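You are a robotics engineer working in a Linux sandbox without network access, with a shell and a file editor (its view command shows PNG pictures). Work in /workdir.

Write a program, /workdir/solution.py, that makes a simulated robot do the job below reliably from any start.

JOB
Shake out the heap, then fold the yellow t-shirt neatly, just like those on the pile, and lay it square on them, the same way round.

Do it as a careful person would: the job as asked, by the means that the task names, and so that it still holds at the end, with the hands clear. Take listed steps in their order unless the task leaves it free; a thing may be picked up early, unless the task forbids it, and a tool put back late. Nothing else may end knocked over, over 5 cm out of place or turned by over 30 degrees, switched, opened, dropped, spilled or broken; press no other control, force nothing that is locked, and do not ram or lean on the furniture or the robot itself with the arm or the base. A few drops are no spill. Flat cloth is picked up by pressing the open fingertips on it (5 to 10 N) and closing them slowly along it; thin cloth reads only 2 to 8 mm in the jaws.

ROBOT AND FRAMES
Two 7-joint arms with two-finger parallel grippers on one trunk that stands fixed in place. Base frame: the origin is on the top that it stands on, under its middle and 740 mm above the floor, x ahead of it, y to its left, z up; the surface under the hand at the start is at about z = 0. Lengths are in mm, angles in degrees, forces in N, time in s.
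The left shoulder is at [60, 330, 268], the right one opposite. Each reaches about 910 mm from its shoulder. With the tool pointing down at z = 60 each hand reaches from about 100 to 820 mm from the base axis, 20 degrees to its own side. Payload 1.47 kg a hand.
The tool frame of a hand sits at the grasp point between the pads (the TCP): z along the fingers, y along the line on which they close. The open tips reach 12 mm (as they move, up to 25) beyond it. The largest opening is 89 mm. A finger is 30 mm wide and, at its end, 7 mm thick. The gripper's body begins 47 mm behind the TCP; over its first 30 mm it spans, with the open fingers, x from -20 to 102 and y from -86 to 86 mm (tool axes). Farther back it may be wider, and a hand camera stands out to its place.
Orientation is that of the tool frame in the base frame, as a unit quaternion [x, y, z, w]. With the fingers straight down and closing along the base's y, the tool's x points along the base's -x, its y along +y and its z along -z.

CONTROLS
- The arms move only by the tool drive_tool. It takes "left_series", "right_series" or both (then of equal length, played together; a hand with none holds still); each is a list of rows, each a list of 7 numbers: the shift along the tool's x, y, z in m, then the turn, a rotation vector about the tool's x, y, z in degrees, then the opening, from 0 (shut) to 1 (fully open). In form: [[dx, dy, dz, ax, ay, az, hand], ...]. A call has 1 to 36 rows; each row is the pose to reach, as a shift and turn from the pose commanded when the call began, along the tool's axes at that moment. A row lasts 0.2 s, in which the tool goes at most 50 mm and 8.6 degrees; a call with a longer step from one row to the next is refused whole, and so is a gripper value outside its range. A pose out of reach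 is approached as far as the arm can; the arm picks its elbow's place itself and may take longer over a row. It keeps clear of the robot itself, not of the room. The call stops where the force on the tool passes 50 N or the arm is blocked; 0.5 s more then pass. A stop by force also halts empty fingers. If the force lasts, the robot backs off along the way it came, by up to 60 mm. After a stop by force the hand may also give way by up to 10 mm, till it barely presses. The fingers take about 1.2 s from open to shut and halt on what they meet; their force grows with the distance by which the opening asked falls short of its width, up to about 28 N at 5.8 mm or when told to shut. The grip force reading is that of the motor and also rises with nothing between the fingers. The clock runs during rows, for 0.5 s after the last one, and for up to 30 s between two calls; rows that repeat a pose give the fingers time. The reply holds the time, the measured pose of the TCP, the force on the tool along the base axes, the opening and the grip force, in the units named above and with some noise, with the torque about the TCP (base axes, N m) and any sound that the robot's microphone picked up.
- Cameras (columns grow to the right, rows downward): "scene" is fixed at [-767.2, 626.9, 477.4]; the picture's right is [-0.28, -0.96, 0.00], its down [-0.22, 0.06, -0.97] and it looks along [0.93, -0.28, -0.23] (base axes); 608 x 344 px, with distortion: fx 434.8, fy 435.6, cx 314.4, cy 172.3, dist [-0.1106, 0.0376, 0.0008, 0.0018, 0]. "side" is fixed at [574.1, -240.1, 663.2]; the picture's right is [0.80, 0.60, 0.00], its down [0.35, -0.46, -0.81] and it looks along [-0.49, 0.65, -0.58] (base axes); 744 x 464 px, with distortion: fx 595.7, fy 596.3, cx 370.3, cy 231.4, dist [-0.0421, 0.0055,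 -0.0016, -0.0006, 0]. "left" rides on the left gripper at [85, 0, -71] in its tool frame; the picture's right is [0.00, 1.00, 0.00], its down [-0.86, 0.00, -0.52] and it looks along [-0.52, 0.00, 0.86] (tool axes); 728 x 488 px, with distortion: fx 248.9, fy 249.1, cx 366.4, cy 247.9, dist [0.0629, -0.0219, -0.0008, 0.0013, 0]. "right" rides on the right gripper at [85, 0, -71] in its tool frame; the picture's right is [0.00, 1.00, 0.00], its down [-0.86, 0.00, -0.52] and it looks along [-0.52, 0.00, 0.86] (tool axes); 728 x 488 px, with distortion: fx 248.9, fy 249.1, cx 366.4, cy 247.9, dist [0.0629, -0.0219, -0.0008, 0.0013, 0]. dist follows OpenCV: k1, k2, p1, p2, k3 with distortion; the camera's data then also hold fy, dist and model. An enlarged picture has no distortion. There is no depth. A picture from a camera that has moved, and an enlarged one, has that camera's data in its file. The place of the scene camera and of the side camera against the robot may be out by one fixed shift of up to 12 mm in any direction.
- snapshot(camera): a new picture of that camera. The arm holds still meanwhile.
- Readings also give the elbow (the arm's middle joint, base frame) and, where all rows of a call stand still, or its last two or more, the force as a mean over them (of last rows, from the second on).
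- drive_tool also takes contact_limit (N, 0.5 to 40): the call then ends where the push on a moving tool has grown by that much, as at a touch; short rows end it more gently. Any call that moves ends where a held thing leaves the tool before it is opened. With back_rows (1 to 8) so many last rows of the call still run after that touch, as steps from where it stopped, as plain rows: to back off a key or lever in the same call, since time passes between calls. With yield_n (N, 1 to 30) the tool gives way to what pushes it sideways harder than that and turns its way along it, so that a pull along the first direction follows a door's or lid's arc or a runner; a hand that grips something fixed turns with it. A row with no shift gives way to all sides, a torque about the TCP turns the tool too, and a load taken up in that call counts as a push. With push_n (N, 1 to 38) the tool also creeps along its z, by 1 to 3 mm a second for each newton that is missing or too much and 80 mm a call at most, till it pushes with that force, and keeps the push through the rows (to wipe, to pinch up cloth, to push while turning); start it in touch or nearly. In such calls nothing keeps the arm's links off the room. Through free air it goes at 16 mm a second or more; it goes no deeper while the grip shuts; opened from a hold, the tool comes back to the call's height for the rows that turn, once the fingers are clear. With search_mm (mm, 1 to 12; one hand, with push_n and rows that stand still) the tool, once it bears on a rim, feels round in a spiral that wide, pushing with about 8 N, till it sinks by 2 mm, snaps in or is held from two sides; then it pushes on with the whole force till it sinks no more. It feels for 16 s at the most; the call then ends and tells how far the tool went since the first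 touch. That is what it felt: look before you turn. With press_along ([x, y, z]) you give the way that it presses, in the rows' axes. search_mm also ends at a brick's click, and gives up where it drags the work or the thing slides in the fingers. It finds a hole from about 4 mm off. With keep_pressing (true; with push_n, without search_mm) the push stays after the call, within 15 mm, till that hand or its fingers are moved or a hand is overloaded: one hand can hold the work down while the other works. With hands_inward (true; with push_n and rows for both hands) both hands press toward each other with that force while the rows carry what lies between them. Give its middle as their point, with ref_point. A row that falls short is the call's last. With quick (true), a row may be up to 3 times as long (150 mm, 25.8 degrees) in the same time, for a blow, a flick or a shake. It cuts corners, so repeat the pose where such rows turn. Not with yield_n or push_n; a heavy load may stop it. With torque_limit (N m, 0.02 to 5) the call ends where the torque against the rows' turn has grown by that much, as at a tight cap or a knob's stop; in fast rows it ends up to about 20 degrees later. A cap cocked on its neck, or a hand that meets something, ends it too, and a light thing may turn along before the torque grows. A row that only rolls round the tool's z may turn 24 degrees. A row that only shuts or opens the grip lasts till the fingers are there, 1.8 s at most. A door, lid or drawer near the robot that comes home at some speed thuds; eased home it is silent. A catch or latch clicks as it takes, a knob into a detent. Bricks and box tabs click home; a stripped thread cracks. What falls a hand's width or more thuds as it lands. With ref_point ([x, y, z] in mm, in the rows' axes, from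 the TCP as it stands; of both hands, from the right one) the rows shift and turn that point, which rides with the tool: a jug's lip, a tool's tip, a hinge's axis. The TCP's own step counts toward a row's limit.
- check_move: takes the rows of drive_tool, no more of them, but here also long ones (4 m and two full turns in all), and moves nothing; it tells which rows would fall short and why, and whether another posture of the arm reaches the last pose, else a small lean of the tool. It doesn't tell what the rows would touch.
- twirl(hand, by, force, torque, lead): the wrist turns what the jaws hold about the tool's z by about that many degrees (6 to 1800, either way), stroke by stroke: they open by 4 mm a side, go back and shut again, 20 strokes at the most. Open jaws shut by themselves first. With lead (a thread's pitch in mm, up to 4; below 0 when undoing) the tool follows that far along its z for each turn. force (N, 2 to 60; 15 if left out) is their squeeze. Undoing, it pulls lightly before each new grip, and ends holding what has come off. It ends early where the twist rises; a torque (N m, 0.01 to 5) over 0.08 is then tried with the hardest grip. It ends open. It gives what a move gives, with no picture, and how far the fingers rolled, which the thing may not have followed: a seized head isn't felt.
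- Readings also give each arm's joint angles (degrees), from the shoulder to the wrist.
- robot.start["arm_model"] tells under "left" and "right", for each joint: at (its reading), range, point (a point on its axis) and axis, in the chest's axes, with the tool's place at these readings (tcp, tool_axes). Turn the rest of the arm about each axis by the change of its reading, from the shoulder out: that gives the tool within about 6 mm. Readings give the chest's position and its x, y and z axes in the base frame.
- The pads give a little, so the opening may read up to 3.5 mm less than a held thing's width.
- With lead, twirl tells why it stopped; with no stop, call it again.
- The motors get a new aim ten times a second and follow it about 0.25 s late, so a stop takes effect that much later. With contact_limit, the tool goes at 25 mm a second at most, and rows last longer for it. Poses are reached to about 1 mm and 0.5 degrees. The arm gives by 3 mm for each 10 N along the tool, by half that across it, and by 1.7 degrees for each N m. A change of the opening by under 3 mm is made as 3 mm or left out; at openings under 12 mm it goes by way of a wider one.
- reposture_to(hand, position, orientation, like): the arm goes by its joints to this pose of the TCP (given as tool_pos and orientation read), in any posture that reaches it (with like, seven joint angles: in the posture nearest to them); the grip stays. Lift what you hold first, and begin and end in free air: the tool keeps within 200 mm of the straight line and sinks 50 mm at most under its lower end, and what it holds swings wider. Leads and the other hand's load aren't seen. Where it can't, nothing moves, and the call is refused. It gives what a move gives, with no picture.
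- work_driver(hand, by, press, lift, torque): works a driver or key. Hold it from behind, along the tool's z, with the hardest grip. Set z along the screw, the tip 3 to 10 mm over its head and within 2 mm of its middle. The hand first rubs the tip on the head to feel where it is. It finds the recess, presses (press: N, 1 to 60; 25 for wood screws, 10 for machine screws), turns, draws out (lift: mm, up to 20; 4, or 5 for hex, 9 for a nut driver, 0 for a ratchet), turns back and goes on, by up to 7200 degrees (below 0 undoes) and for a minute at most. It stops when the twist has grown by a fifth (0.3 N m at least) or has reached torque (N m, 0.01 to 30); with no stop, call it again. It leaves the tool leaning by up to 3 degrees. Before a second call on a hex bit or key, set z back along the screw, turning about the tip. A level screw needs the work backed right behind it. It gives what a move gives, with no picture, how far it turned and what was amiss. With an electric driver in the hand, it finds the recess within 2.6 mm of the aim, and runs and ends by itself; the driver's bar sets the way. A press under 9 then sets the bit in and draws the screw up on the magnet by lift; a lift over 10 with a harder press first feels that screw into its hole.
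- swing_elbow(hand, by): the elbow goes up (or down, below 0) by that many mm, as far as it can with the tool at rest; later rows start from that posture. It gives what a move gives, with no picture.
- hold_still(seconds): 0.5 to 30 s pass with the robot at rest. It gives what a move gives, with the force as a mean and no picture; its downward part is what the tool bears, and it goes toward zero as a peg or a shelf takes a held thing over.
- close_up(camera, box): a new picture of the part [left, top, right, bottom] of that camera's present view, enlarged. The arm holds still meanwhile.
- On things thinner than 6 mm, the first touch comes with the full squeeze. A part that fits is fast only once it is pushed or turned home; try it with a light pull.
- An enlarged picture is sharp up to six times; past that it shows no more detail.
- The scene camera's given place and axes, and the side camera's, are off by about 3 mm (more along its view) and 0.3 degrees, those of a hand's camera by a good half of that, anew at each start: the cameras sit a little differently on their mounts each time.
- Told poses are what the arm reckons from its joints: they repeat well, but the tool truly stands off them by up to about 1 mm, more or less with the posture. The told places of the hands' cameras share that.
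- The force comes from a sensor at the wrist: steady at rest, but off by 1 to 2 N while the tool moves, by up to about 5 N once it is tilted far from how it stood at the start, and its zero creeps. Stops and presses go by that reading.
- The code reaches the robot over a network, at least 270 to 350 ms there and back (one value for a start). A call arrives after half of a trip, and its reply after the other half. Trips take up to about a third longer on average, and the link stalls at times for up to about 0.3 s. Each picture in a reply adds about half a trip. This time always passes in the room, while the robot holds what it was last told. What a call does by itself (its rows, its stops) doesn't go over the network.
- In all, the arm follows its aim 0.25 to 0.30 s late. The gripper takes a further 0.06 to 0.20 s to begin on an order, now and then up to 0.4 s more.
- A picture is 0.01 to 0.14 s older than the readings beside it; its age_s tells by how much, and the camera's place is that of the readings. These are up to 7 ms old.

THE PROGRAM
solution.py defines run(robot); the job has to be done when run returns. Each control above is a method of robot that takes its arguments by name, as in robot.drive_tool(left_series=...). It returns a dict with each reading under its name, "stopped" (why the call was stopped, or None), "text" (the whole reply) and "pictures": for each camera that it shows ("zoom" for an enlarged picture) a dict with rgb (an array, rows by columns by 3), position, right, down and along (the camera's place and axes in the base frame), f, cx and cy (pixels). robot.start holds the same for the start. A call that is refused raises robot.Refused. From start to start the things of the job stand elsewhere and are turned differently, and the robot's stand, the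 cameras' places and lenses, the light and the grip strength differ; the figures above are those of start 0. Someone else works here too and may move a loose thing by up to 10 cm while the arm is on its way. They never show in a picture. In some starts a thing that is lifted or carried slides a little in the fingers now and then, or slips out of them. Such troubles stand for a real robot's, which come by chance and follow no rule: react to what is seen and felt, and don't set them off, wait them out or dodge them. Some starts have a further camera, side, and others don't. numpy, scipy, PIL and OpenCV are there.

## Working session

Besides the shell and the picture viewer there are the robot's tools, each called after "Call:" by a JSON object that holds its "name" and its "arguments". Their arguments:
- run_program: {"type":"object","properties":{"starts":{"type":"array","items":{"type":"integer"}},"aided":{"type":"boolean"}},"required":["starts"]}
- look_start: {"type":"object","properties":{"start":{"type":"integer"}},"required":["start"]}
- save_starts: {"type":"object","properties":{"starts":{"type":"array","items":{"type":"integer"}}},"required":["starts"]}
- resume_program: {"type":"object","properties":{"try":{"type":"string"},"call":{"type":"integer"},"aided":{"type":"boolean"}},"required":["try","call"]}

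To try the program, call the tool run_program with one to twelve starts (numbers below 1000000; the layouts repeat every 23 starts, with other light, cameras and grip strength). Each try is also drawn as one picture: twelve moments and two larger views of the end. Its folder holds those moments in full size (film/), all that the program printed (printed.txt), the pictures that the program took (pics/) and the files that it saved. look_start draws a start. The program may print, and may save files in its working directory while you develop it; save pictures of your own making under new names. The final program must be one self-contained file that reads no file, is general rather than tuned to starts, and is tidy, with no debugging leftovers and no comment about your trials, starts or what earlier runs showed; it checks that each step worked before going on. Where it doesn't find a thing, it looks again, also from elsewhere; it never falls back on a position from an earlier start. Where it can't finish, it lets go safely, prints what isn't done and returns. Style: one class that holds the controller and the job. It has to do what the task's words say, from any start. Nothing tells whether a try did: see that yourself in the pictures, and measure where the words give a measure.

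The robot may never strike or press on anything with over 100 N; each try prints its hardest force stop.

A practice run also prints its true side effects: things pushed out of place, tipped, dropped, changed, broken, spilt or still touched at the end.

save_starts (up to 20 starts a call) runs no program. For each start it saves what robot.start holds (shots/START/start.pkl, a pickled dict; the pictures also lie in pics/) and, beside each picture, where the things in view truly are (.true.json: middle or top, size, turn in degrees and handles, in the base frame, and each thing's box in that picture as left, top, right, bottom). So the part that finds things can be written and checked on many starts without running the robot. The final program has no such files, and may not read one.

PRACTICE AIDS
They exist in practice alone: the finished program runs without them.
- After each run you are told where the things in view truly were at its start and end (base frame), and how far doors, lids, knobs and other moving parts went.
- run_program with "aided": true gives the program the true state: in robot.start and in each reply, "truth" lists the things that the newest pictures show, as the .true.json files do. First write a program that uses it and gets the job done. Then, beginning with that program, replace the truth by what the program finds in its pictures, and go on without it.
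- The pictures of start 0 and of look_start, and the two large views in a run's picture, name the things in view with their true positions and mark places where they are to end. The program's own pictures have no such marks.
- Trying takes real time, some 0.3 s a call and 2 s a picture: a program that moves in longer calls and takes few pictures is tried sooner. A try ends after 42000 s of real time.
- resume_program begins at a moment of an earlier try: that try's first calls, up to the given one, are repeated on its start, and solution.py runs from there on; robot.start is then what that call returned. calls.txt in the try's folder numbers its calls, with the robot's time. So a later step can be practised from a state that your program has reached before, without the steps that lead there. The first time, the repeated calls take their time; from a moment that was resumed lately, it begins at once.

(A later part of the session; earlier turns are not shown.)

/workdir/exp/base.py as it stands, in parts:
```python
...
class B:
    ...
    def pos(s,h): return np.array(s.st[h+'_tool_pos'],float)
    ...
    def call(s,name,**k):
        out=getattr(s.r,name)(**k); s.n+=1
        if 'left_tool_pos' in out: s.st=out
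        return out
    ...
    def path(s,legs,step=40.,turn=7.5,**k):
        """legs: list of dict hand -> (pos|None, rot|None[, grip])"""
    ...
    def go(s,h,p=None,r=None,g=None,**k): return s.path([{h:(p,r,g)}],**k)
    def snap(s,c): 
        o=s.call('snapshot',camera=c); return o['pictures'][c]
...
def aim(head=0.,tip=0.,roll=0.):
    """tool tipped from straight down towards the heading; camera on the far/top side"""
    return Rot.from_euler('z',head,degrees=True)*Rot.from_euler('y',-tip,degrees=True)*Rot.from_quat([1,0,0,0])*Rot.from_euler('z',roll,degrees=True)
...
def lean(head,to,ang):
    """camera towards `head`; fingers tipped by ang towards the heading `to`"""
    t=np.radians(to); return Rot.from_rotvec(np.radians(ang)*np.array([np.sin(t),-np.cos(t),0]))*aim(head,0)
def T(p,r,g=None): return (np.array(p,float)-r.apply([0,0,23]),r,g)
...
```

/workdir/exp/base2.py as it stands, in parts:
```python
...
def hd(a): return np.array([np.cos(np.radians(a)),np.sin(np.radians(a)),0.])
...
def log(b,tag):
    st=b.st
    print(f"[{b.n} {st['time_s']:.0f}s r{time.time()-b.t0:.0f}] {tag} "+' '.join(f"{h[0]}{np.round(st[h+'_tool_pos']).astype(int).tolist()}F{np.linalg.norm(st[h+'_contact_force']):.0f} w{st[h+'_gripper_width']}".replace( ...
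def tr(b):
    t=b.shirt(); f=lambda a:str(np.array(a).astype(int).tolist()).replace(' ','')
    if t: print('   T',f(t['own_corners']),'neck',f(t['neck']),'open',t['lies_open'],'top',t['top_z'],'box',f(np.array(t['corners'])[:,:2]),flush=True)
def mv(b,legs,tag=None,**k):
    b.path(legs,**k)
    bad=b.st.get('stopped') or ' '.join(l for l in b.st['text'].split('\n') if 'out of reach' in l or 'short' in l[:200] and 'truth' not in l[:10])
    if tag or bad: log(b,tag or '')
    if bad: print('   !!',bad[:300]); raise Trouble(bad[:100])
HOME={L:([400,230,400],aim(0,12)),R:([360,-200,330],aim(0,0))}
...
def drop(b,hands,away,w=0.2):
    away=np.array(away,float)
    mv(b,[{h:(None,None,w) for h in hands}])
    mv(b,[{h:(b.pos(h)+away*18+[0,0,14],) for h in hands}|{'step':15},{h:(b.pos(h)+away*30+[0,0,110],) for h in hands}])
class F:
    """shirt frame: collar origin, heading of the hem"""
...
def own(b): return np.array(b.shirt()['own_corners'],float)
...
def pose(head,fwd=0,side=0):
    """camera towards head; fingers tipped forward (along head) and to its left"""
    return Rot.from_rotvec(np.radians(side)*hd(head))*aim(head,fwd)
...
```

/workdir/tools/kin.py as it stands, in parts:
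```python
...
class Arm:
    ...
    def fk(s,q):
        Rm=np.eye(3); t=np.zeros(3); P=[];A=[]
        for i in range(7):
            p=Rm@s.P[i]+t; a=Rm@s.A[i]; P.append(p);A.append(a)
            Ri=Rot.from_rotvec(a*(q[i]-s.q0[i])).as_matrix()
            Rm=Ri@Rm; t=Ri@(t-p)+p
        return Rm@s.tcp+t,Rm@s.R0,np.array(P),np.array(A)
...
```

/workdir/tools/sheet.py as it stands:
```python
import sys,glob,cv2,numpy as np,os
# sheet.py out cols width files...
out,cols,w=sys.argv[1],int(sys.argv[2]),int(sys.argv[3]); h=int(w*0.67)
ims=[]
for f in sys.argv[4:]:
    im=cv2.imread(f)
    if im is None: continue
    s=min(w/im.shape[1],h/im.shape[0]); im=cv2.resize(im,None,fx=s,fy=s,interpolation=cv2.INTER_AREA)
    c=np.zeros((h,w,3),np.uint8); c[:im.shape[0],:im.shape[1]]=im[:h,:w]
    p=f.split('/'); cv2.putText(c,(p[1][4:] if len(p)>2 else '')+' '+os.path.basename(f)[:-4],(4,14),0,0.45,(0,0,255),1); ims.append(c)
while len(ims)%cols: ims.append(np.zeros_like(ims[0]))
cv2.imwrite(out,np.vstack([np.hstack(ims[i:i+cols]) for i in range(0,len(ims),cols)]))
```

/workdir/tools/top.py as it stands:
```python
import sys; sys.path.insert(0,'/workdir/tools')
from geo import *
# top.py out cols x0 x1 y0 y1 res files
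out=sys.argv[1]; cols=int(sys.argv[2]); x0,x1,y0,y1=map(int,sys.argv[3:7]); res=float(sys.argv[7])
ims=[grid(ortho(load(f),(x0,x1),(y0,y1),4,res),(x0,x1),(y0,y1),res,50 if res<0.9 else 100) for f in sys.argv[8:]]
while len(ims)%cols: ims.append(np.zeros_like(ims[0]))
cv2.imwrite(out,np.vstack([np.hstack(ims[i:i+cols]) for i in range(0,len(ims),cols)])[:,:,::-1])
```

Call:
{"name": "resume_program", "arguments": {"try": "runs/013_start7", "call": 84, "aided": true}}

```text
start 7: the program crashed; ended at 207 s after 7 calls; force stops 0; side effects: none; picture: runs/014_start7/film.png
truly, at the start (base frame, mm): yellow t-shirt middle [266.0, 172.0, 28.0], its own corners (two of the hem, then the upper outer ends) [[201.0, 181.0, 2.0], [242.0, 99.0, 2.0], [276.0, 76.0, 1.0], [210.0, 247.0, 1.0]], the middle of its top edge [368.0, 167.0, 2.0], 20% lying open; address label middle [495.0, -10.0, 75.0], turned -90.0 degrees; label feeder middle [521.0, -10.0, 38.0], turned -90.0 degrees; folded yellow t-shirt middle [365.0, 474.0, 31.0], turned -89.0 degrees; brown carton left top flap middle [382.0, -175.0, 8.0], turned to 0.0 degrees (shut 90.0, open 0.0); folded yellow t-shirt middle [371.0, 474.0, 10.0], turned -89.0 degrees; brown carton front top flap middle [386.0, -205.0, 2.0], turned to 0.0 degrees (shut 90.0, open 0.0); brown carton left wall middle [295.0, -175.0, 8.0], turned to 2.0 degrees (shut 90.0, open 0.0); brown carton middle [295.0, -205.0, 2.0], turned -90.0 degrees; brown carton left bottom flap middle [207.0, -175.0, 8.0], turned to 0.0 degrees (shut 90.0, open 0.0); brown carton front bottom flap middle [204.0, -205.0, 2.0], turned to 0.0 degrees (shut 90.0, open 0.0)
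truly, at the end (base frame, mm): yellow t-shirt middle [419.0, 197.0, 8.0], its own corners (two of the hem, then the upper outer ends) [[624.0, 288.0, 7.0], [644.0, 185.0, 22.0], [315.0, 126.0, 1.0], [295.0, 197.0, 10.0]], the middle of its top edge [227.0, 157.0, 2.0], 59% lying open; address label middle [495.0, -10.0, 75.0], turned -90.0 degrees; label feeder middle [521.0, -10.0, 38.0], turned -90.0 degrees; folded yellow t-shirt middle [366.0, 476.0, 31.0], turned -90.0 degrees; folded yellow t-shirt middle [371.0, 474.0, 10.0], turned -90.0 degrees; brown carton left wall middle [295.0, -175.0, 8.0], turned to 2.0 degrees (shut 90.0, open 0.0); brown carton left bottom flap middle [207.0, -175.0, 8.0], turned to 0.0 degrees (shut 90.0, open 0.0); brown carton left top flap middle [382.0, -175.0, 8.0], turned to 0.0 degrees (shut 90.0, open 0.0); brown carton middle [295.0, -205.0, 2.0], turned -90.0 degrees; brown carton front bottom flap middle [204.0, -205.0, 2.0], turned to 0.0 degrees (shut 90.0, open 0.0); brown carton front top flap middle [386.0, -205.0, 2.0], turned to 0.0 degrees (shut 90.0, open 0.0)
truly, parts that move: brown carton left top flap turns from 90 (shut) to 0 (open) degrees: 0 at the start, 0 to 0 on the way, 0 at the end; brown carton front top flap turns from 90 (shut) to 0 (open) degrees: 0 at the start, 0 to 0 on the way, 0 at the end; brown carton left wall turns from 90 (shut) to 0 (open) degrees: 2 at the start, 2 to 2 on the way, 2 at the end; brown carton left bottom flap turns from 90 (shut) to 0 (open) degrees: 0 at the start, 0 to 0 on the way, 0 at the end; brown carton front bottom flap turns from 90 (shut) to 0 (open) degrees: 0 at the start, 0 to 0 on the way, 0 at the end; brown carton back top flap turns from 90 (shut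) to 0 (open) degrees: 0 at the start, 0 to 0 on the way, 0 at the end; brown carton back wall turns from 90 (shut) to 0 (open) degrees: 178 at the start, 178 to 178 on the way, 178 at the end; brown carton back bottom flap turns from 90 (shut) to 0 (open) degrees: 0 at the start, 0 to 0 on the way, 0 at the end
[2 196s r118] pinch l[626,81,30]F9 w2.8 r[303,48,29]F7 w6.4 l[-2,40,31,106,-67,33,84] r[-70,-28,128,131,38,37,21]
[3 200s r160] fold l[604,194,29]F1 w2.4 r[289,134,32]F1 w3.6 l[-22,43,16,122,-72,-28,82] r[-80,-66,132,70,20,94,47]
   T [[625,287,7],[639,171,26],[315,127,1],[295,197,10]] neck [228,156,2] open 0.59 top 34.0 box [[240,89],[661,137],[625,337],[225,274]]
[7 207s r222]  l[600,224,138]F1 w22.4 r[284,163,136]F1 w22.8 l[10,30,-25,115,-94,-48,120] r[-102,-55,171,52,-11,109,62]
   !! right hand out of reach, approached as far as the arm can: row 5 (row 5: the arm would meet the other arm; short by 5.0 mm and 0.0 degrees)
Traceback (most recent call last):
  File "solution.py", line 155, in run
    drop(b,[L,R],f.v,0.25); view(b,'right flap')
    ~~~~^^^^^^^^^^^^^^^^^^
  File "solution.py", line 115, in drop
    mv(b,[{h:(b.pos(h)+away*18+[0,0,14],) for h in hands}|{'step':15},{h:(b.pos(h)+away*30+[0,0,110],) for h in hands}])
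    ~~^^^^^^^^^^^^^^^^^^^^^^^^^^^^^^^^^^^^^^^^^^^^^^^^^^^^^^^^^^^^^^^^^^^^^^^^^^^^^^^^^^^^^^^^^^^^^^^^^^^^^^^^^^^^^^^^^^
  File "solution.py", line 97, in mv
    if bad: print('   !!',bad[:300]); raise Trouble(bad[:100])
                                      ^^^^^^^^^^^^^^^^^^^^^^^^
<run_path>.Trouble: right hand out of reach, approached as far as the arm can: row 5 (row 5: the arm would meet the othe
```

```bash
cd /workdir && tail -8 runs/014_start7/calls.txt; ls runs/014_start7/pics/*.png; python3 tools/sheet.py viz/b.png 3 520 runs/014_start7/pics/*left.png runs/014_start7/pics/*right.png $(ls runs/014_start7/film/*.png | tail -1)
```

```text
84 183.5 s close_up
85 187.2 s drive_tool
86 196.0 s drive_tool
87 199.8 s drive_tool
88 200.2 s snapshot
89 200.8 s snapshot
90 203.3 s drive_tool
91 206.8 s drive_tool
runs/014_start7/pics/115_zoom.png
runs/014_start7/pics/121_left.png
runs/014_start7/pics/122_right.png
```

View /workdir/viz/b.png

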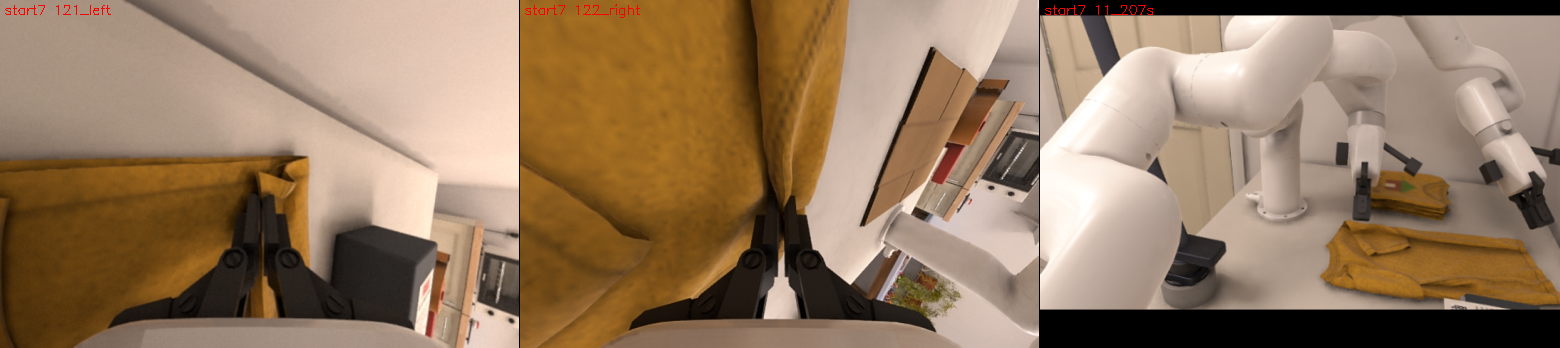

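```bash
cd /workdir && cat >> exp/base2.py <<'EOF'
SG={L:1,R:-1}
def wrap(a): return (a+180)%360-180
def like(h,p,r):
    s=SG[h]; z=r.apply([0,0,1]); w=np.array(p,float)-247*z-[60,330*s,268]
    head=np.degrees(np.arctan2(w[1],w[0])); t=np.arctan2(z@hd(head),-z[2])
    rho=np.hypot(w[0],w[1])-76*np.cos(t); up=w[2]-76*np.sin(t)
    be=np.arccos(np.clip((rho**2+up**2-298**2-351**2)/(2*298*351),-1,1))
    j2=np.degrees(np.arctan2(rho,up)-np.arctan2(351*np.sin(be),298+351*np.cos(be)))-10.2; j4=np.degrees(be)+23
    x=(aim(head,np.degrees(t)).inv()*r).apply([1,0,0])
    return [float(a) for a in (-s*head,j2,0,j4,0,180-np.degrees(t)-j2-j4,-s*np.degrees(np.arctan2(x[1],x[0])))]
def goto(b,h,p,r):
    b.call('reposture_to',hand=h,position=list(map(float,p)),orientation=r.as_quat().tolist(),like=like(h,p,r))
def view(b,tag,pic=True):
    for h in (R,L): goto(b,h,*HOME[h])
    mv(b,[{L:(None,None,1.0)}],tag); tr(b)
    if pic: b.call('close_up',camera=L,box=[146,10,586,305])
_take=take
def take(b,spec,**k):
    for h in (L,R):
        if h in spec: p,r=spec[h]; goto(b,h,T([min(p[0],560),p[1],180],r)[0],r)
    _take(b,spec,**k)
EOF
python3 - <<'EOF'
import sys; sys.path.insert(0,'/workdir/tools')
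exec(open('/workdir/exp/base.py').read()+open('/workdir/exp/base2.py').read())
from kin import Arm
for h,p,r in ((L,[400,200,380],aim(90,0)),(R,[400,-200,380],aim(-90,0)),(L,[600,100,100],aim(10,24)),(R,[590,200,100],lean(-82,20,15))):
    q=like(h,p,r); t,Rm,P,A=Arm(h).fk(np.radians(q)); print(np.round(q),np.round(t),np.degrees((Rot.from_matrix(Rm).inv()*r).magnitude()))
EOF
cat > exp/e10.py <<'EOF'
def run(robot):
    b=B(robot); b.grip={L:.25,R:0.25}
    f=F([213,154],8.5)
    b.go(R,[300,60,220],aim(0,0)); log(b,'r')
    view(b,'right flap')
    vc=14
    take(b,{L:(f(398,vc+66),aim(98,0)),R:(f(398,vc-66),lean(-82,0,15))},w=36)
    def at(a,t):
        c,s=np.cos(np.radians(a)),np.sin(np.radians(a))
        return {L:T(f(228+170*c,vc+66,8+140*s+a/10),lean(98,8,t)),R:T(f(228+170*c,vc-66,8+140*s+a/10),lean(-82,15,max(t,15))),'step':30}
    mv(b,[at(20,0),at(45,0),at(70,0),at(95,0),at(120,10),at(145,20),at(165,30),at(177,35)],'half'); tr(b); b.snap('scene')
    drop(b,[L,R],-f.u,0.25); view(b,'halved')
EOF
cat exp/base.py exp/base2.py exp/e10.py > solution.py
```

```text
[ 21. -21.   0. 113.   0.  88. 111.] [400. 200. 380.] 0.004330328586906116
[ 21. -21.   0. 113.   0.  88. 111.] [ 400. -200.  380.] 0.012064265038038926
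[ 29.  22.   0. 119.   0.  20.  36.] [571.  43.  92.] 14.95764484579751
[ 47.  56.   0.  57.   0.  53. 129.] [569. 220.  98.] 6.806847322349629
```

Call:
{"name": "resume_program", "arguments": {"try": "runs/014_start7", "call": 91, "aided": true}}

```text
start 7: the program crashed; ended at 252 s after 10 calls; force stops 0; side effects: cs shirt is still touched; pressed on wally- with the arm or base; picture: runs/015_start7/film.png
truly, at the start (base frame, mm): yellow t-shirt middle [266.0, 172.0, 28.0], its own corners (two of the hem, then the upper outer ends) [[201.0, 181.0, 2.0], [242.0, 99.0, 2.0], [276.0, 76.0, 1.0], [210.0, 247.0, 1.0]], the middle of its top edge [368.0, 167.0, 2.0], 20% lying open; address label middle [495.0, -10.0, 75.0], turned -90.0 degrees; label feeder middle [521.0, -10.0, 38.0], turned -90.0 degrees; folded yellow t-shirt middle [365.0, 474.0, 31.0], turned -89.0 degrees; brown carton left top flap middle [382.0, -175.0, 8.0], turned to 0.0 degrees (shut 90.0, open 0.0); folded yellow t-shirt middle [371.0, 474.0, 10.0], turned -89.0 degrees; brown carton front top flap middle [386.0, -205.0, 2.0], turned to 0.0 degrees (shut 90.0, open 0.0); brown carton left wall middle [295.0, -175.0, 8.0], turned to 2.0 degrees (shut 90.0, open 0.0); brown carton middle [295.0, -205.0, 2.0], turned -90.0 degrees; brown carton left bottom flap middle [207.0, -175.0, 8.0], turned to 0.0 degrees (shut 90.0, open 0.0); brown carton front bottom flap middle [204.0, -205.0, 2.0], turned to 0.0 degrees (shut 90.0, open 0.0)
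truly, at the end (base frame, mm): yellow t-shirt middle [345.0, 188.0, 29.0], its own corners (two of the hem, then the upper outer ends) [[312.0, 236.0, 107.0], [336.0, 134.0, 104.0], [330.0, 126.0, 1.0], [309.0, 198.0, 9.0]], the middle of its top edge [241.0, 157.0, 2.0], 28% lying open; address label middle [495.0, -10.0, 75.0], turned -90.0 degrees; folded yellow t-shirt middle [366.0, 476.0, 31.0], turned -90.0 degrees; label feeder middle [521.0, -10.0, 38.0], turned -90.0 degrees; folded yellow t-shirt middle [371.0, 474.0, 10.0], turned -90.0 degrees; brown carton left wall middle [295.0, -175.0, 8.0], turned to 2.0 degrees (shut 90.0, open 0.0); brown carton left top flap middle [382.0, -175.0, 8.0], turned to 0.0 degrees (shut 90.0, open 0.0); brown carton left bottom flap middle [207.0, -175.0, 8.0], turned to 0.0 degrees (shut 90.0, open 0.0); brown carton middle [295.0, -205.0, 2.0], turned -90.0 degrees; brown carton front top flap middle [386.0, -205.0, 2.0], turned to 0.0 degrees (shut 90.0, open 0.0); brown carton front bottom flap middle [204.0, -205.0, 2.0], turned to 0.0 degrees (shut 90.0, open 0.0)
truly, parts that move: brown carton left top flap turns from 90 (shut) to 0 (open) degrees: 0 at the start, 0 to 0 on the way, 0 at the end; brown carton front top flap turns from 90 (shut) to 0 (open) degrees: 0 at the start, 0 to 0 on the way, 0 at the end; brown carton left wall turns from 90 (shut) to 0 (open) degrees: 2 at the start, 2 to 2 on the way, 2 at the end; brown carton left bottom flap turns from 90 (shut) to 0 (open) degrees: 0 at the start, 0 to 0 on the way, 0 at the end; brown carton front bottom flap turns from 90 (shut) to 0 (open) degrees: 0 at the start, 0 to 0 on the way, 0 at the end; brown carton back top flap turns from 90 (shut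) to 0 (open) degrees: 0 at the start, 0 to 0 on the way, 0 at the end; brown carton back wall turns from 90 (shut) to 0 (open) degrees: 178 at the start, 178 to 178 on the way, 178 at the end; brown carton back bottom flap turns from 90 (shut) to 0 (open) degrees: 0 at the start, 0 to 0 on the way, 0 at the end
[1 210s r2] r l[600,224,138]F0 w22.4 r[301,60,222]F1 w22.8 l[10,30,-25,114,-94,-48,120] r[-88,2,147,120,-2,62,59]
[4 220s r11] right flap l[400,230,400]F0 w88.8 r[360,-200,330]F1 w22.8 l[17,-32,1,121,-3,79,18] r[24,-30,0,128,0,82,24]
   T [[624,288,7],[644,185,22],[315,126,1],[295,197,10]] neck [227,157,2] open 0.59 top 34.0 box [[237,91],[663,143],[623,339],[225,274]]
[9 246s r304] pinch l[597,291,29]F7 w7.6 r[611,162,30]F8 w2.8 l[6,29,-2,113,2,38,101] r[49,62,-8,59,-5,49,131]
[10 252s r435] half l[289,245,140]F5 w4.0 r[303,114,121]F2 w2.8 l[48,-66,-26,179,-45,56,156] r[72,9,-7,130,-27,32,169]
   !! stopped in row 18 (left hand): the arm was blocked (forearm on something outside); the commanded pose is now the measured one
Traceback (most recent call last):
  File "solution.py", line 178, in run
    mv(b,[at(20,0),at(45,0),at(70,0),at(95,0),at(120,10),at(145,20),at(165,30),at(177,35)],'half'); tr(b); b.snap('scene')
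    ~~^^^^^^^^^^^^^^^^^^^^^^^^^^^^^^^^^^^^^^^^^^^^^^^^^^^^^^^^^^^^^^^^^^^^^^^^^^^^^^^^^^^^^^^^^^^^
  File "solution.py", line 97, in mv
    if bad: print('   !!',bad[:300]); raise Trouble(bad[:100])
                                      ^^^^^^^^^^^^^^^^^^^^^^^^
<run_path>.Trouble: stopped in row 18 (left hand): the arm was blocked (forearm on something outside); the commanded pos
```

```bash
cd /workdir; tail -11 runs/015_start7/calls.txt; ls runs/015_start7/pics/*.png; python3 tools/top.py viz/a.png 1 160 690 -60 600 1.0 $(ls runs/015_start7/pics/*zoom.png | tail -1);  python3 tools/sheet.py viz/b.png 2 660 viz/a.png $(ls runs/015_start7/film/*.png | tail -1)
```

```text
91 206.8 s drive_tool
92 209.7 s drive_tool
93 213.9 s reposture_to
94 217.4 s reposture_to
95 220.0 s drive_tool
96 220.3 s close_up
97 223.4 s reposture_to
98 227.5 s reposture_to
99 229.8 s drive_tool
100 245.8 s drive_tool
101 252.2 s drive_tool
runs/015_start7/pics/132_zoom.png
```

View /workdir/viz/b.png

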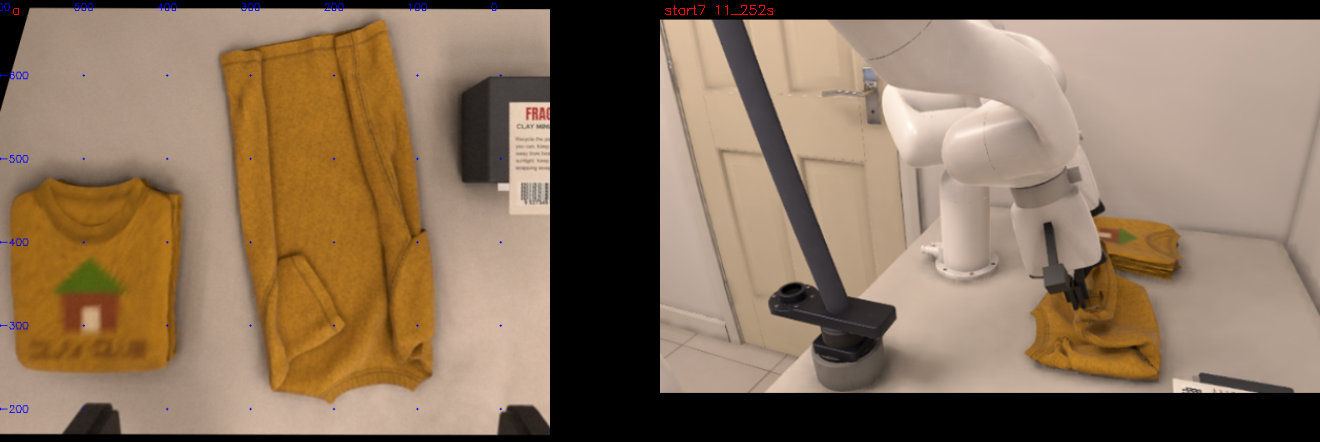

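```bash
cd /workdir && cat > exp/e11.py <<'EOF'
def run(robot):
    b=B(robot); b.grip={L:1,R:0.25}
    f=F([222,180],8.3)
    take(b,{L:((236,255),lean(80,188,12)),R:((250,110),lean(-64,188,0))},w=40,n=1); b.snap(L); b.snap(R)
    def at(u,z,t): return {L:T(f(u,73,z),lean(86,188,t)),R:T(f(u,-73,z),lean(-70,180,t*0.8))}
    mv(b,[at(25,60,12),at(15,150,15),at(10,235,20)],'lifted',step=30); tr(b); b.snap(L); b.snap(R)
    c=own(b); uh=float(np.mean((c[:2]-f.o)@f.u)); print('hem u',uh)
    ue=uh+25
    mv(b,[at(ue-200,215,25),at(ue-130,175,30),at(ue-60,110,35),at(ue-15,50,42),at(ue,22,45)|{'step':12}],'over',step=30); tr(b); b.snap(L); b.snap(R); b.snap('scene')
    drop(b,[L,R],f.u,0.25); view(b,'halved')
EOF
cat exp/base.py exp/base2.py exp/e11.py > solution.py
```

```text
(no output)
```

Call:
{"name": "resume_program", "arguments": {"try": "runs/015_start7", "call": 96, "aided": true}}

```text
start 7: the program crashed; ended at 241 s after 10 calls; force stops 0; side effects: cs shirt is still touched; picture: runs/016_start7/film.png
truly, at the start (base frame, mm): yellow t-shirt middle [266.0, 172.0, 28.0], its own corners (two of the hem, then the upper outer ends) [[201.0, 181.0, 2.0], [242.0, 99.0, 2.0], [276.0, 76.0, 1.0], [210.0, 247.0, 1.0]], the middle of its top edge [368.0, 167.0, 2.0], 20% lying open; address label middle [495.0, -10.0, 75.0], turned -90.0 degrees; label feeder middle [521.0, -10.0, 38.0], turned -90.0 degrees; folded yellow t-shirt middle [365.0, 474.0, 31.0], turned -89.0 degrees; brown carton left top flap middle [382.0, -175.0, 8.0], turned to 0.0 degrees (shut 90.0, open 0.0); folded yellow t-shirt middle [371.0, 474.0, 10.0], turned -89.0 degrees; brown carton front top flap middle [386.0, -205.0, 2.0], turned to 0.0 degrees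 (shut 90.0, open 0.0); brown carton left wall middle [295.0, -175.0, 8.0], turned to 2.0 degrees (shut 90.0, open 0.0); brown carton middle [295.0, -205.0, 2.0], turned -90.0 degrees; brown carton left bottom flap middle [207.0, -175.0, 8.0], turned to 0.0 degrees (shut 90.0, open 0.0); brown carton front bottom flap middle [204.0, -205.0, 2.0], turned to 0.0 degrees (shut 90.0, open 0.0)
truly, at the end (base frame, mm): yellow t-shirt middle [392.0, 200.0, 20.0], its own corners (two of the hem, then the upper outer ends) [[449.0, 272.0, 12.0], [471.0, 160.0, 21.0], [421.0, 94.0, 10.0], [430.0, 226.0, 7.0]], the middle of its top edge [443.0, 183.0, 89.0], 29% lying open; address label middle [495.0, -10.0, 75.0], turned -90.0 degrees; label feeder middle [521.0, -10.0, 38.0], turned -90.0 degrees; folded yellow t-shirt middle [366.0, 476.0, 31.0], turned -90.0 degrees; folded yellow t-shirt middle [371.0, 474.0, 10.0], turned -90.0 degrees; brown carton left top flap middle [382.0, -175.0, 8.0], turned to 0.0 degrees (shut 90.0, open 0.0); brown carton front top flap middle [386.0, -205.0, 2.0], turned to 0.0 degrees (shut 90.0, open 0.0); brown carton left wall middle [295.0, -175.0, 8.0], turned to 2.0 degrees (shut 90.0, open 0.0); brown carton middle [295.0, -205.0, 2.0], turned -90.0 degrees; brown carton left bottom flap middle [207.0, -175.0, 8.0], turned to 0.0 degrees (shut 90.0, open 0.0); brown carton front bottom flap middle [204.0, -205.0, 2.0], turned to 0.0 degrees (shut 90.0, open 0.0)
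truly, parts that move: brown carton left top flap turns from 90 (shut) to 0 (open) degrees: 0 at the start, 0 to 0 on the way, 0 at the end; brown carton front top flap turns from 90 (shut) to 0 (open) degrees: 0 at the start, 0 to 0 on the way, 0 at the end; brown carton left wall turns from 90 (shut) to 0 (open) degrees: 2 at the start, 2 to 2 on the way, 2 at the end; brown carton left bottom flap turns from 90 (shut) to 0 (open) degrees: 0 at the start, 0 to 0 on the way, 0 at the end; brown carton front bottom flap turns from 90 (shut) to 0 (open) degrees: 0 at the start, 0 to 0 on the way, 0 at the end; brown carton back top flap turns from 90 (shut) to 0 (open) degrees: 0 at the start, 0 to 0 on the way, 0 at the end; brown carton back wall turns from 90 (shut) to 0 (open) degrees: 178 at the start, 178 to 178 on the way, 178 at the end; brown carton back bottom flap turns from 90 (shut) to 0 (open) degrees: 0 at the start, 0 to 0 on the way, 0 at the end
[4 232s r72] pinch l[241,255,30]F8 w2.0 r[251,112,29]F8 w4.0 l[20,-20,-2,175,7,36,92] r[65,21,2,126,-1,32,132]
[7 236s r158] lifted l[229,256,254]F1 w2.0 r[248,108,252]F0 w4.0 l[16,-43,-2,147,6,95,100] r[55,6,5,105,13,77,127]
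   T [[450,269,9],[470,160,22],[228,75,136],[260,197,174]] neck [220,149,241] open 0.38 top 245.0 box [[232,71],[488,117],[450,319],[218,282]]
hem u 240.4874267329483
[10 241s r265] over l[459,288,87]F1 w2.0 r[470,141,98]F1 w4.0 l[10,30,-9,103,10,87,82] r[40,76,4,19,16,108,114]
   !! right hand out of reach, approached as far as the arm can: row 12 (row 12: the arm is stretched; short by 12.0 mm and 1.0 degrees)
Traceback (most recent call last):
  File "solution.py", line 176, in run
    mv(b,[at(ue-200,215,25),at(ue-130,175,30),at(ue-60,110,35),at(ue-15,50,42),at(ue,22,45)|{'step':12}],'over',step=30); tr(b); b.snap(L); b.snap(R); b.snap('scene')
    ~~^^^^^^^^^^^^^^^^^^^^^^^^^^^^^^^^^^^^^^^^^^^^^^^^^^^^^^^^^^^^^^^^^^^^^^^^^^^^^^^^^^^^^^^^^^^^^^^^^^^^^^^^^^^^^^^^^^
  File "solution.py", line 97, in mv
    if bad: print('   !!',bad[:300]); raise Trouble(bad[:100])
                                      ^^^^^^^^^^^^^^^^^^^^^^^^
<run_path>.Trouble: right hand out of reach, approached as far as the arm can: row 12 (row 12: the arm is stretched; sho
```

```bash
cd /workdir && tail -1 runs/016_start7/calls.txt; cat > exp/e12.py <<'EOF'
def run(robot):
    b=B(robot); b.grip={L:0,R:0}
    f=F([222,180],8.3)
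    def at(u,z,t): return {L:T(f(u,73,z),lean(86,198,t)),R:T(f(u,-73,z),lean(-70,138,t*0.85))}
    ue=262
    mv(b,[at(ue-25,65,40),at(ue-8,40,42),at(ue,24,42)|{'step':10}],'over',step=20); tr(b); b.snap(L); b.snap(R); b.snap('scene')
    drop(b,[L,R],f.u,0.25); view(b,'halved')
EOF
cat exp/base.py exp/base2.py exp/e12.py > solution.py
```

```text
106 240.8 s drive_tool
```

Call:
{"name": "resume_program", "arguments": {"try": "runs/016_start7", "call": 106, "aided": true}}

```text
start 7: the program crashed; ended at 248 s after 6 calls; force stops 1, the hardest at 50 N; side effects: cs shirt is still touched; picture: runs/017_start7/film.png
truly, at the start (base frame, mm): yellow t-shirt middle [266.0, 172.0, 28.0], its own corners (two of the hem, then the upper outer ends) [[201.0, 181.0, 2.0], [242.0, 99.0, 2.0], [276.0, 76.0, 1.0], [210.0, 247.0, 1.0]], the middle of its top edge [368.0, 167.0, 2.0], 20% lying open; address label middle [495.0, -10.0, 75.0], turned -90.0 degrees; label feeder middle [521.0, -10.0, 38.0], turned -90.0 degrees; folded yellow t-shirt middle [365.0, 474.0, 31.0], turned -89.0 degrees; brown carton left top flap middle [382.0, -175.0, 8.0], turned to 0.0 degrees (shut 90.0, open 0.0); folded yellow t-shirt middle [371.0, 474.0, 10.0], turned -89.0 degrees; brown carton front top flap middle [386.0, -205.0, 2.0], turned to 0.0 degrees (shut 90.0, open 0.0); brown carton left wall middle [295.0, -175.0, 8.0], turned to 2.0 degrees (shut 90.0, open 0.0); brown carton middle [295.0, -205.0, 2.0], turned -90.0 degrees; brown carton left bottom flap middle [207.0, -175.0, 8.0], turned to 0.0 degrees (shut 90.0, open 0.0); brown carton front bottom flap middle [204.0, -205.0, 2.0], turned to 0.0 degrees (shut 90.0, open 0.0)
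truly, at the end (base frame, mm): yellow t-shirt middle [399.0, 202.0, 14.0], its own corners (two of the hem, then the upper outer ends) [[449.0, 270.0, 6.0], [472.0, 168.0, 8.0], [427.0, 96.0, 20.0], [429.0, 225.0, 6.0]], the middle of its top edge [454.0, 183.0, 37.0], 30% lying open; address label middle [495.0, -10.0, 75.0], turned -90.0 degrees; label feeder middle [521.0, -10.0, 38.0], turned -90.0 degrees; folded yellow t-shirt middle [366.0, 476.0, 31.0], turned -90.0 degrees; folded yellow t-shirt middle [371.0, 474.0, 10.0], turned -90.0 degrees; brown carton left top flap middle [382.0, -175.0, 8.0], turned to 0.0 degrees (shut 90.0, open 0.0); brown carton front top flap middle [386.0, -205.0, 2.0], turned to 0.0 degrees (shut 90.0, open 0.0); brown carton left wall middle [295.0, -175.0, 8.0], turned to 2.0 degrees (shut 90.0, open 0.0); brown carton left bottom flap middle [207.0, -175.0, 8.0], turned to 0.0 degrees (shut 90.0, open 0.0)
truly, parts that move: brown carton left top flap turns from 90 (shut) to 0 (open) degrees: 0 at the start, 0 to 0 on the way, 0 at the end; brown carton front top flap turns from 90 (shut) to 0 (open) degrees: 0 at the start, 0 to 0 on the way, 0 at the end; brown carton left wall turns from 90 (shut) to 0 (open) degrees: 2 at the start, 2 to 2 on the way, 2 at the end; brown carton left bottom flap turns from 90 (shut) to 0 (open) degrees: 0 at the start, 0 to 0 on the way, 0 at the end; brown carton front bottom flap turns from 90 (shut) to 0 (open) degrees: 0 at the start, 0 to 0 on the way, 0 at the end; brown carton back top flap turns from 90 (shut) to 0 (open) degrees: 0 at the start, 0 to 0 on the way, 0 at the end; brown carton back wall turns from 90 (shut) to 0 (open) degrees: 178 at the start, 178 to 178 on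 the way, 178 at the end; brown carton back bottom flap turns from 90 (shut) to 0 (open) degrees: 0 at the start, 0 to 0 on the way, 0 at the end
[1 244s r54] over l[485,296,42]F1 w2.0 r[501,142,63]F41 w4.0 l[7,40,-10,95,16,88,76] r[32,48,9,77,26,61,98]
   T [[449,270,6],[473,167,7],[429,95,18],[430,225,6]] neck [467,186,45] open 0.29 top 53.0 box [[325,84],[497,122],[477,318],[284,303]]
[6 248s r145]  l[494,295,49]F1 w22.0 r[509,140,61]F1 w22.0 l[6,41,-10,92,16,89,76] r[32,49,8,75,26,62,99]
   !! stopped in row 3 (right hand): the force on the tool passed its limit at 50 N (the readings are from after the stop); the commanded pose is now the measured one
Traceback (most recent call last):
  File "solution.py", line 174, in run
    drop(b,[L,R],f.u,0.25); view(b,'halved')
    ~~~~^^^^^^^^^^^^^^^^^^
  File "solution.py", line 115, in drop
    mv(b,[{h:(b.pos(h)+away*18+[0,0,14],) for h in hands}|{'step':15},{h:(b.pos(h)+away*30+[0,0,110],) for h in hands}])
    ~~^^^^^^^^^^^^^^^^^^^^^^^^^^^^^^^^^^^^^^^^^^^^^^^^^^^^^^^^^^^^^^^^^^^^^^^^^^^^^^^^^^^^^^^^^^^^^^^^^^^^^^^^^^^^^^^^^^
  File "solution.py", line 97, in mv
    if bad: print('   !!',bad[:300]); raise Trouble(bad[:100])
                                      ^^^^^^^^^^^^^^^^^^^^^^^^
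<run_path>.Trouble: stopped in row 3 (right hand): the force on the tool passed its limit at 50 N (the readings are from
```

```bash
cd /workdir && ls runs/017_start7/pics/*.png runs/016_start7/pics/*.png;  python3 tools/sheet.py viz/b.png 3 520 $(ls runs/016_start7/pics/*left.png runs/016_start7/pics/*right.png | sort | tail -2) $(ls runs/016_start7/film/*.png | tail -1) runs/017_start7/pics/*left.png runs/017_start7/pics/*right.png $(ls runs/017_start7/film/*.png | tail -1)
```

```text
runs/016_start7/pics/133_zoom.png
runs/016_start7/pics/139_left.png
runs/016_start7/pics/140_right.png
runs/016_start7/pics/142_left.png
runs/016_start7/pics/143_right.png
runs/017_start7/pics/148_left.png
runs/017_start7/pics/149_right.png
runs/017_start7/pics/151_scene.png
```

View /workdir/viz/b.png

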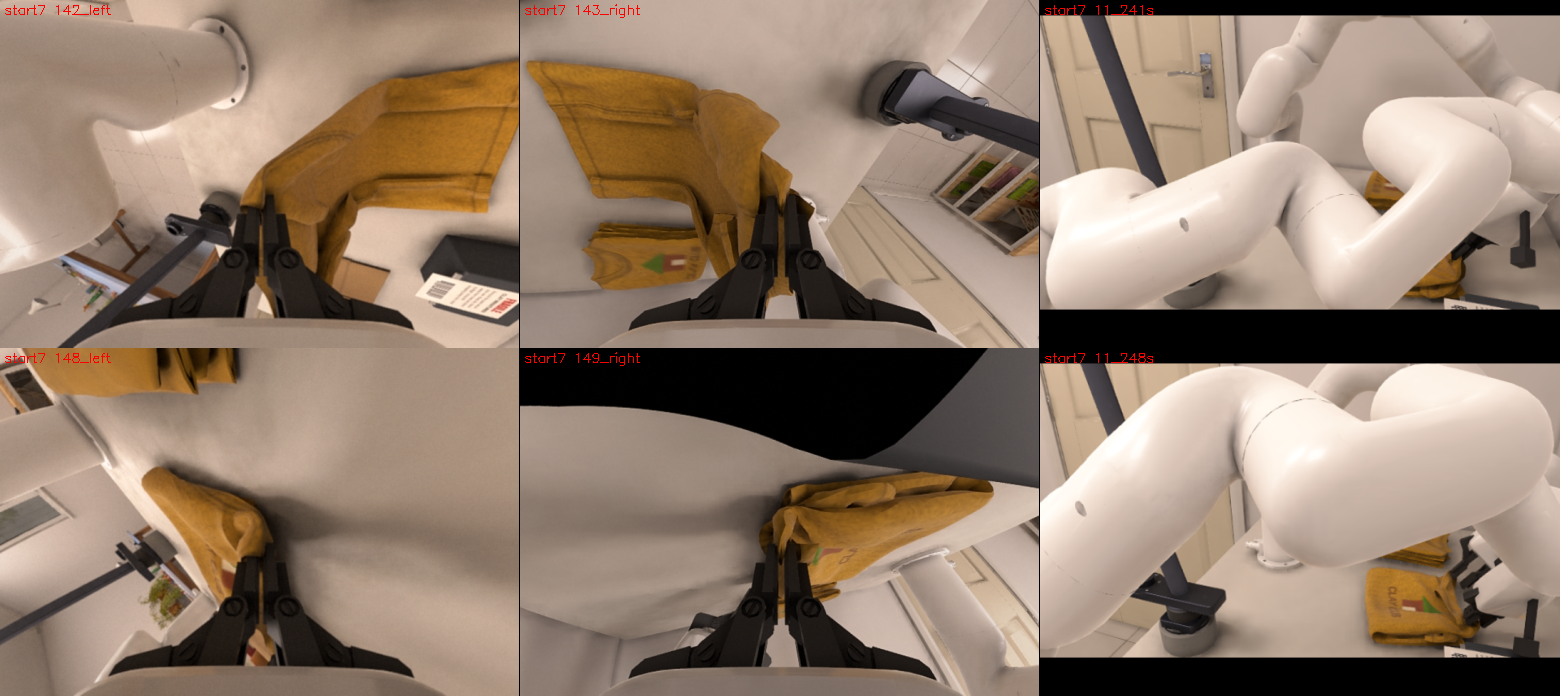

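```bash
cd /workdir && tail -1 runs/017_start7/calls.txt; cat > exp/e13.py <<'EOF'
def run(robot):
    b=B(robot); b.grip={L:0.25,R:0.25}
    mv(b,[{h:(b.pos(h)+[8,0,40],) for h in (L,R)},{L:([480,290,180],lean(86,198,10)),R:([480,110,180],lean(-70,138,10))}])
    view(b,'halved')
EOF
cat exp/base.py exp/base2.py exp/e13.py > solution.py
```

```text
112 248.1 s drive_tool
```

Call:
{"name": "resume_program", "arguments": {"try": "runs/017_start7", "call": 112, "aided": true}}

```text
start 7: the program ran to its end; ended at 259 s after 5 calls; force stops 1, the hardest at 50 N; side effects: none; picture: runs/018_start7/film.png
truly, at the start (base frame, mm): yellow t-shirt middle [266.0, 172.0, 28.0], its own corners (two of the hem, then the upper outer ends) [[201.0, 181.0, 2.0], [242.0, 99.0, 2.0], [276.0, 76.0, 1.0], [210.0, 247.0, 1.0]], the middle of its top edge [368.0, 167.0, 2.0], 20% lying open; address label middle [495.0, -10.0, 75.0], turned -90.0 degrees; label feeder middle [521.0, -10.0, 38.0], turned -90.0 degrees; folded yellow t-shirt middle [365.0, 474.0, 31.0], turned -89.0 degrees; brown carton left top flap middle [382.0, -175.0, 8.0], turned to 0.0 degrees (shut 90.0, open 0.0); folded yellow t-shirt middle [371.0, 474.0, 10.0], turned -89.0 degrees; brown carton front top flap middle [386.0, -205.0, 2.0], turned to 0.0 degrees (shut 90.0, open 0.0); brown carton left wall middle [295.0, -175.0, 8.0], turned to 2.0 degrees (shut 90.0, open 0.0); brown carton middle [295.0, -205.0, 2.0], turned -90.0 degrees; brown carton left bottom flap middle [207.0, -175.0, 8.0], turned to 0.0 degrees (shut 90.0, open 0.0); brown carton front bottom flap middle [204.0, -205.0, 2.0], turned to 0.0 degrees (shut 90.0, open 0.0)
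truly, at the end (base frame, mm): yellow t-shirt middle [402.0, 203.0, 13.0], its own corners (two of the hem, then the upper outer ends) [[449.0, 270.0, 6.0], [473.0, 168.0, 10.0], [426.0, 95.0, 19.0], [430.0, 226.0, 5.0]], the middle of its top edge [529.0, 196.0, 2.0], 35% lying open; brown carton left top flap middle [382.0, -175.0, 8.0], turned to 0.0 degrees (shut 90.0, open 0.0); brown carton left wall middle [295.0, -175.0, 8.0], turned to 2.0 degrees (shut 90.0, open 0.0); brown carton front top flap middle [386.0, -205.0, 2.0], turned to 0.0 degrees (shut 90.0, open 0.0); brown carton middle [295.0, -205.0, 2.0], turned -90.0 degrees; address label middle [495.0, -10.0, 75.0], turned -90.0 degrees; brown carton left bottom flap middle [207.0, -175.0, 8.0], turned to 0.0 degrees (shut 90.0, open 0.0); brown carton back top flap middle [386.0, -365.0, 11.0], turned to 0.0 degrees (shut 90.0, open 0.0); brown carton front bottom flap middle [204.0, -205.0, 2.0], turned to 0.0 degrees (shut 90.0, open 0.0); brown carton back wall middle [295.0, -365.0, 11.0], turned to 178.0 degrees (shut 90.0, open 0.0); label feeder middle [521.0, -10.0, 38.0], turned -90.0 degrees; brown carton back bottom flap middle [204.0, -365.0, 11.0], turned to 0.0 degrees (shut 90.0, open 0.0); folded yellow t-shirt middle [366.0, 476.0, 31.0], turned -90.0 degrees
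truly, parts that move: brown carton left top flap turns from 90 (shut) to 0 (open) degrees: 0 at the start, 0 to 0 on the way, 0 at the end; brown carton front top flap turns from 90 (shut) to 0 (open) degrees: 0 at the start, 0 to 0 on the way, 0 at the end; brown carton left wall turns from 90 (shut) to 0 (open) degrees: 2 at the start, 2 to 2 on the way, 2 at the end; brown carton left bottom flap turns from 90 (shut) to 0 (open) degrees: 0 at the start, 0 to 0 on the way, 0 at the end; brown carton front bottom flap turns from 90 (shut) to 0 (open) degrees: 0 at the start, 0 to 0 on the way, 0 at the end; brown carton back top flap turns from 90 (shut) to 0 (open) degrees: 0 at the start, 0 to 0 on the way, 0 at the end; brown carton back wall turns from 90 (shut) to 0 (open) degrees: 178 at the start, 178 to 178 on the way, 178 at the end; brown carton back bottom flap turns from 90 (shut) to 0 (open) degrees: 0 at the start, 0 to 0 on the way, 0 at the end
[4 258s r36] halved l[400,230,400]F0 w88.8 r[360,-200,330]F1 w22.0 l[17,-32,1,121,-3,79,19] r[24,-30,0,128,0,82,24]
   T [[449,270,6],[473,168,10],[426,95,19],[430,226,5]] neck [529,196,2] open 0.35 top 40.0 box [[324,84],[548,152],[498,323],[283,303]]
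```

```bash
cd /workdir && tail -1 runs/018_start7/calls.txt; python3 tools/top.py viz/a.png 1 200 600 20 600 0.6 $(ls runs/018_start7/pics/*zoom.png | tail -1)
```

```text
117 258.3 s close_up
```

View /workdir/viz/a.png

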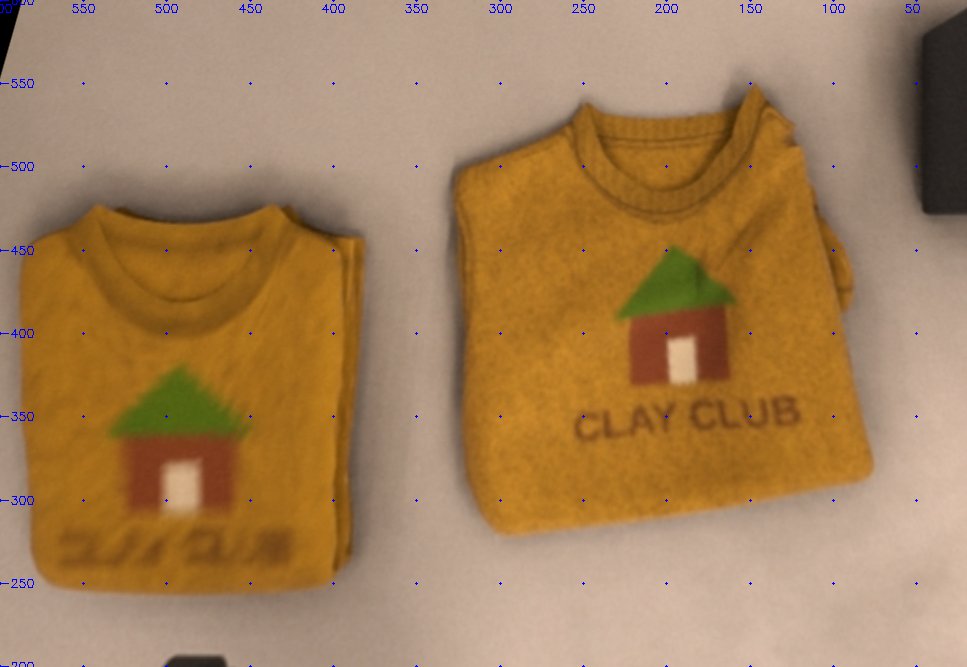

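```bash
cd /workdir && cat >> exp/base2.py <<'EOF'
def pileview(b,y=400):
    goto(b,L,[380,y,400],aim(0,10)); mv(b,[{L:(None,None,1.0)}],'pile'); tr(b); b.call('close_up',camera=L,box=[196,30,536,280])
def watch(b): b.call('close_up',camera=R,box=[196,0,536,240])
EOF
cat > exp/e14.py <<'EOF'
def run(robot):
    b=B(robot); b.grip={L:1,R:0.25}
    goto(b,R,[560,60,260],aim(118,72)); b.go(R,g=1)
    take(b,{L:((398,302),pose(4,0,-15))},w=52,n=1,z=10); watch(b)
    mv(b,[{L:T([392,335,80],pose(3,0,-5))}],step=20); watch(b)
    mv(b,[{L:T([378,400,140],pose(0,0,10))}],step=25); watch(b); tr(b)
    mv(b,[{L:T([362,480,130],pose(0,0,15))}],step=25); watch(b)
    mv(b,[{L:T([358,540,85],pose(0,0,15))},{L:T([358,560,58],pose(0,0,15))}],'placed',step=20); watch(b); tr(b)
    mv(b,[{L:(None,None,0.35)}]); mv(b,[{L:(b.pos(L)+[0,0,90],)}]); watch(b)
    pileview(b)
EOF
cat exp/base.py exp/base2.py exp/e14.py > solution.py
```

```text
(no output)
```

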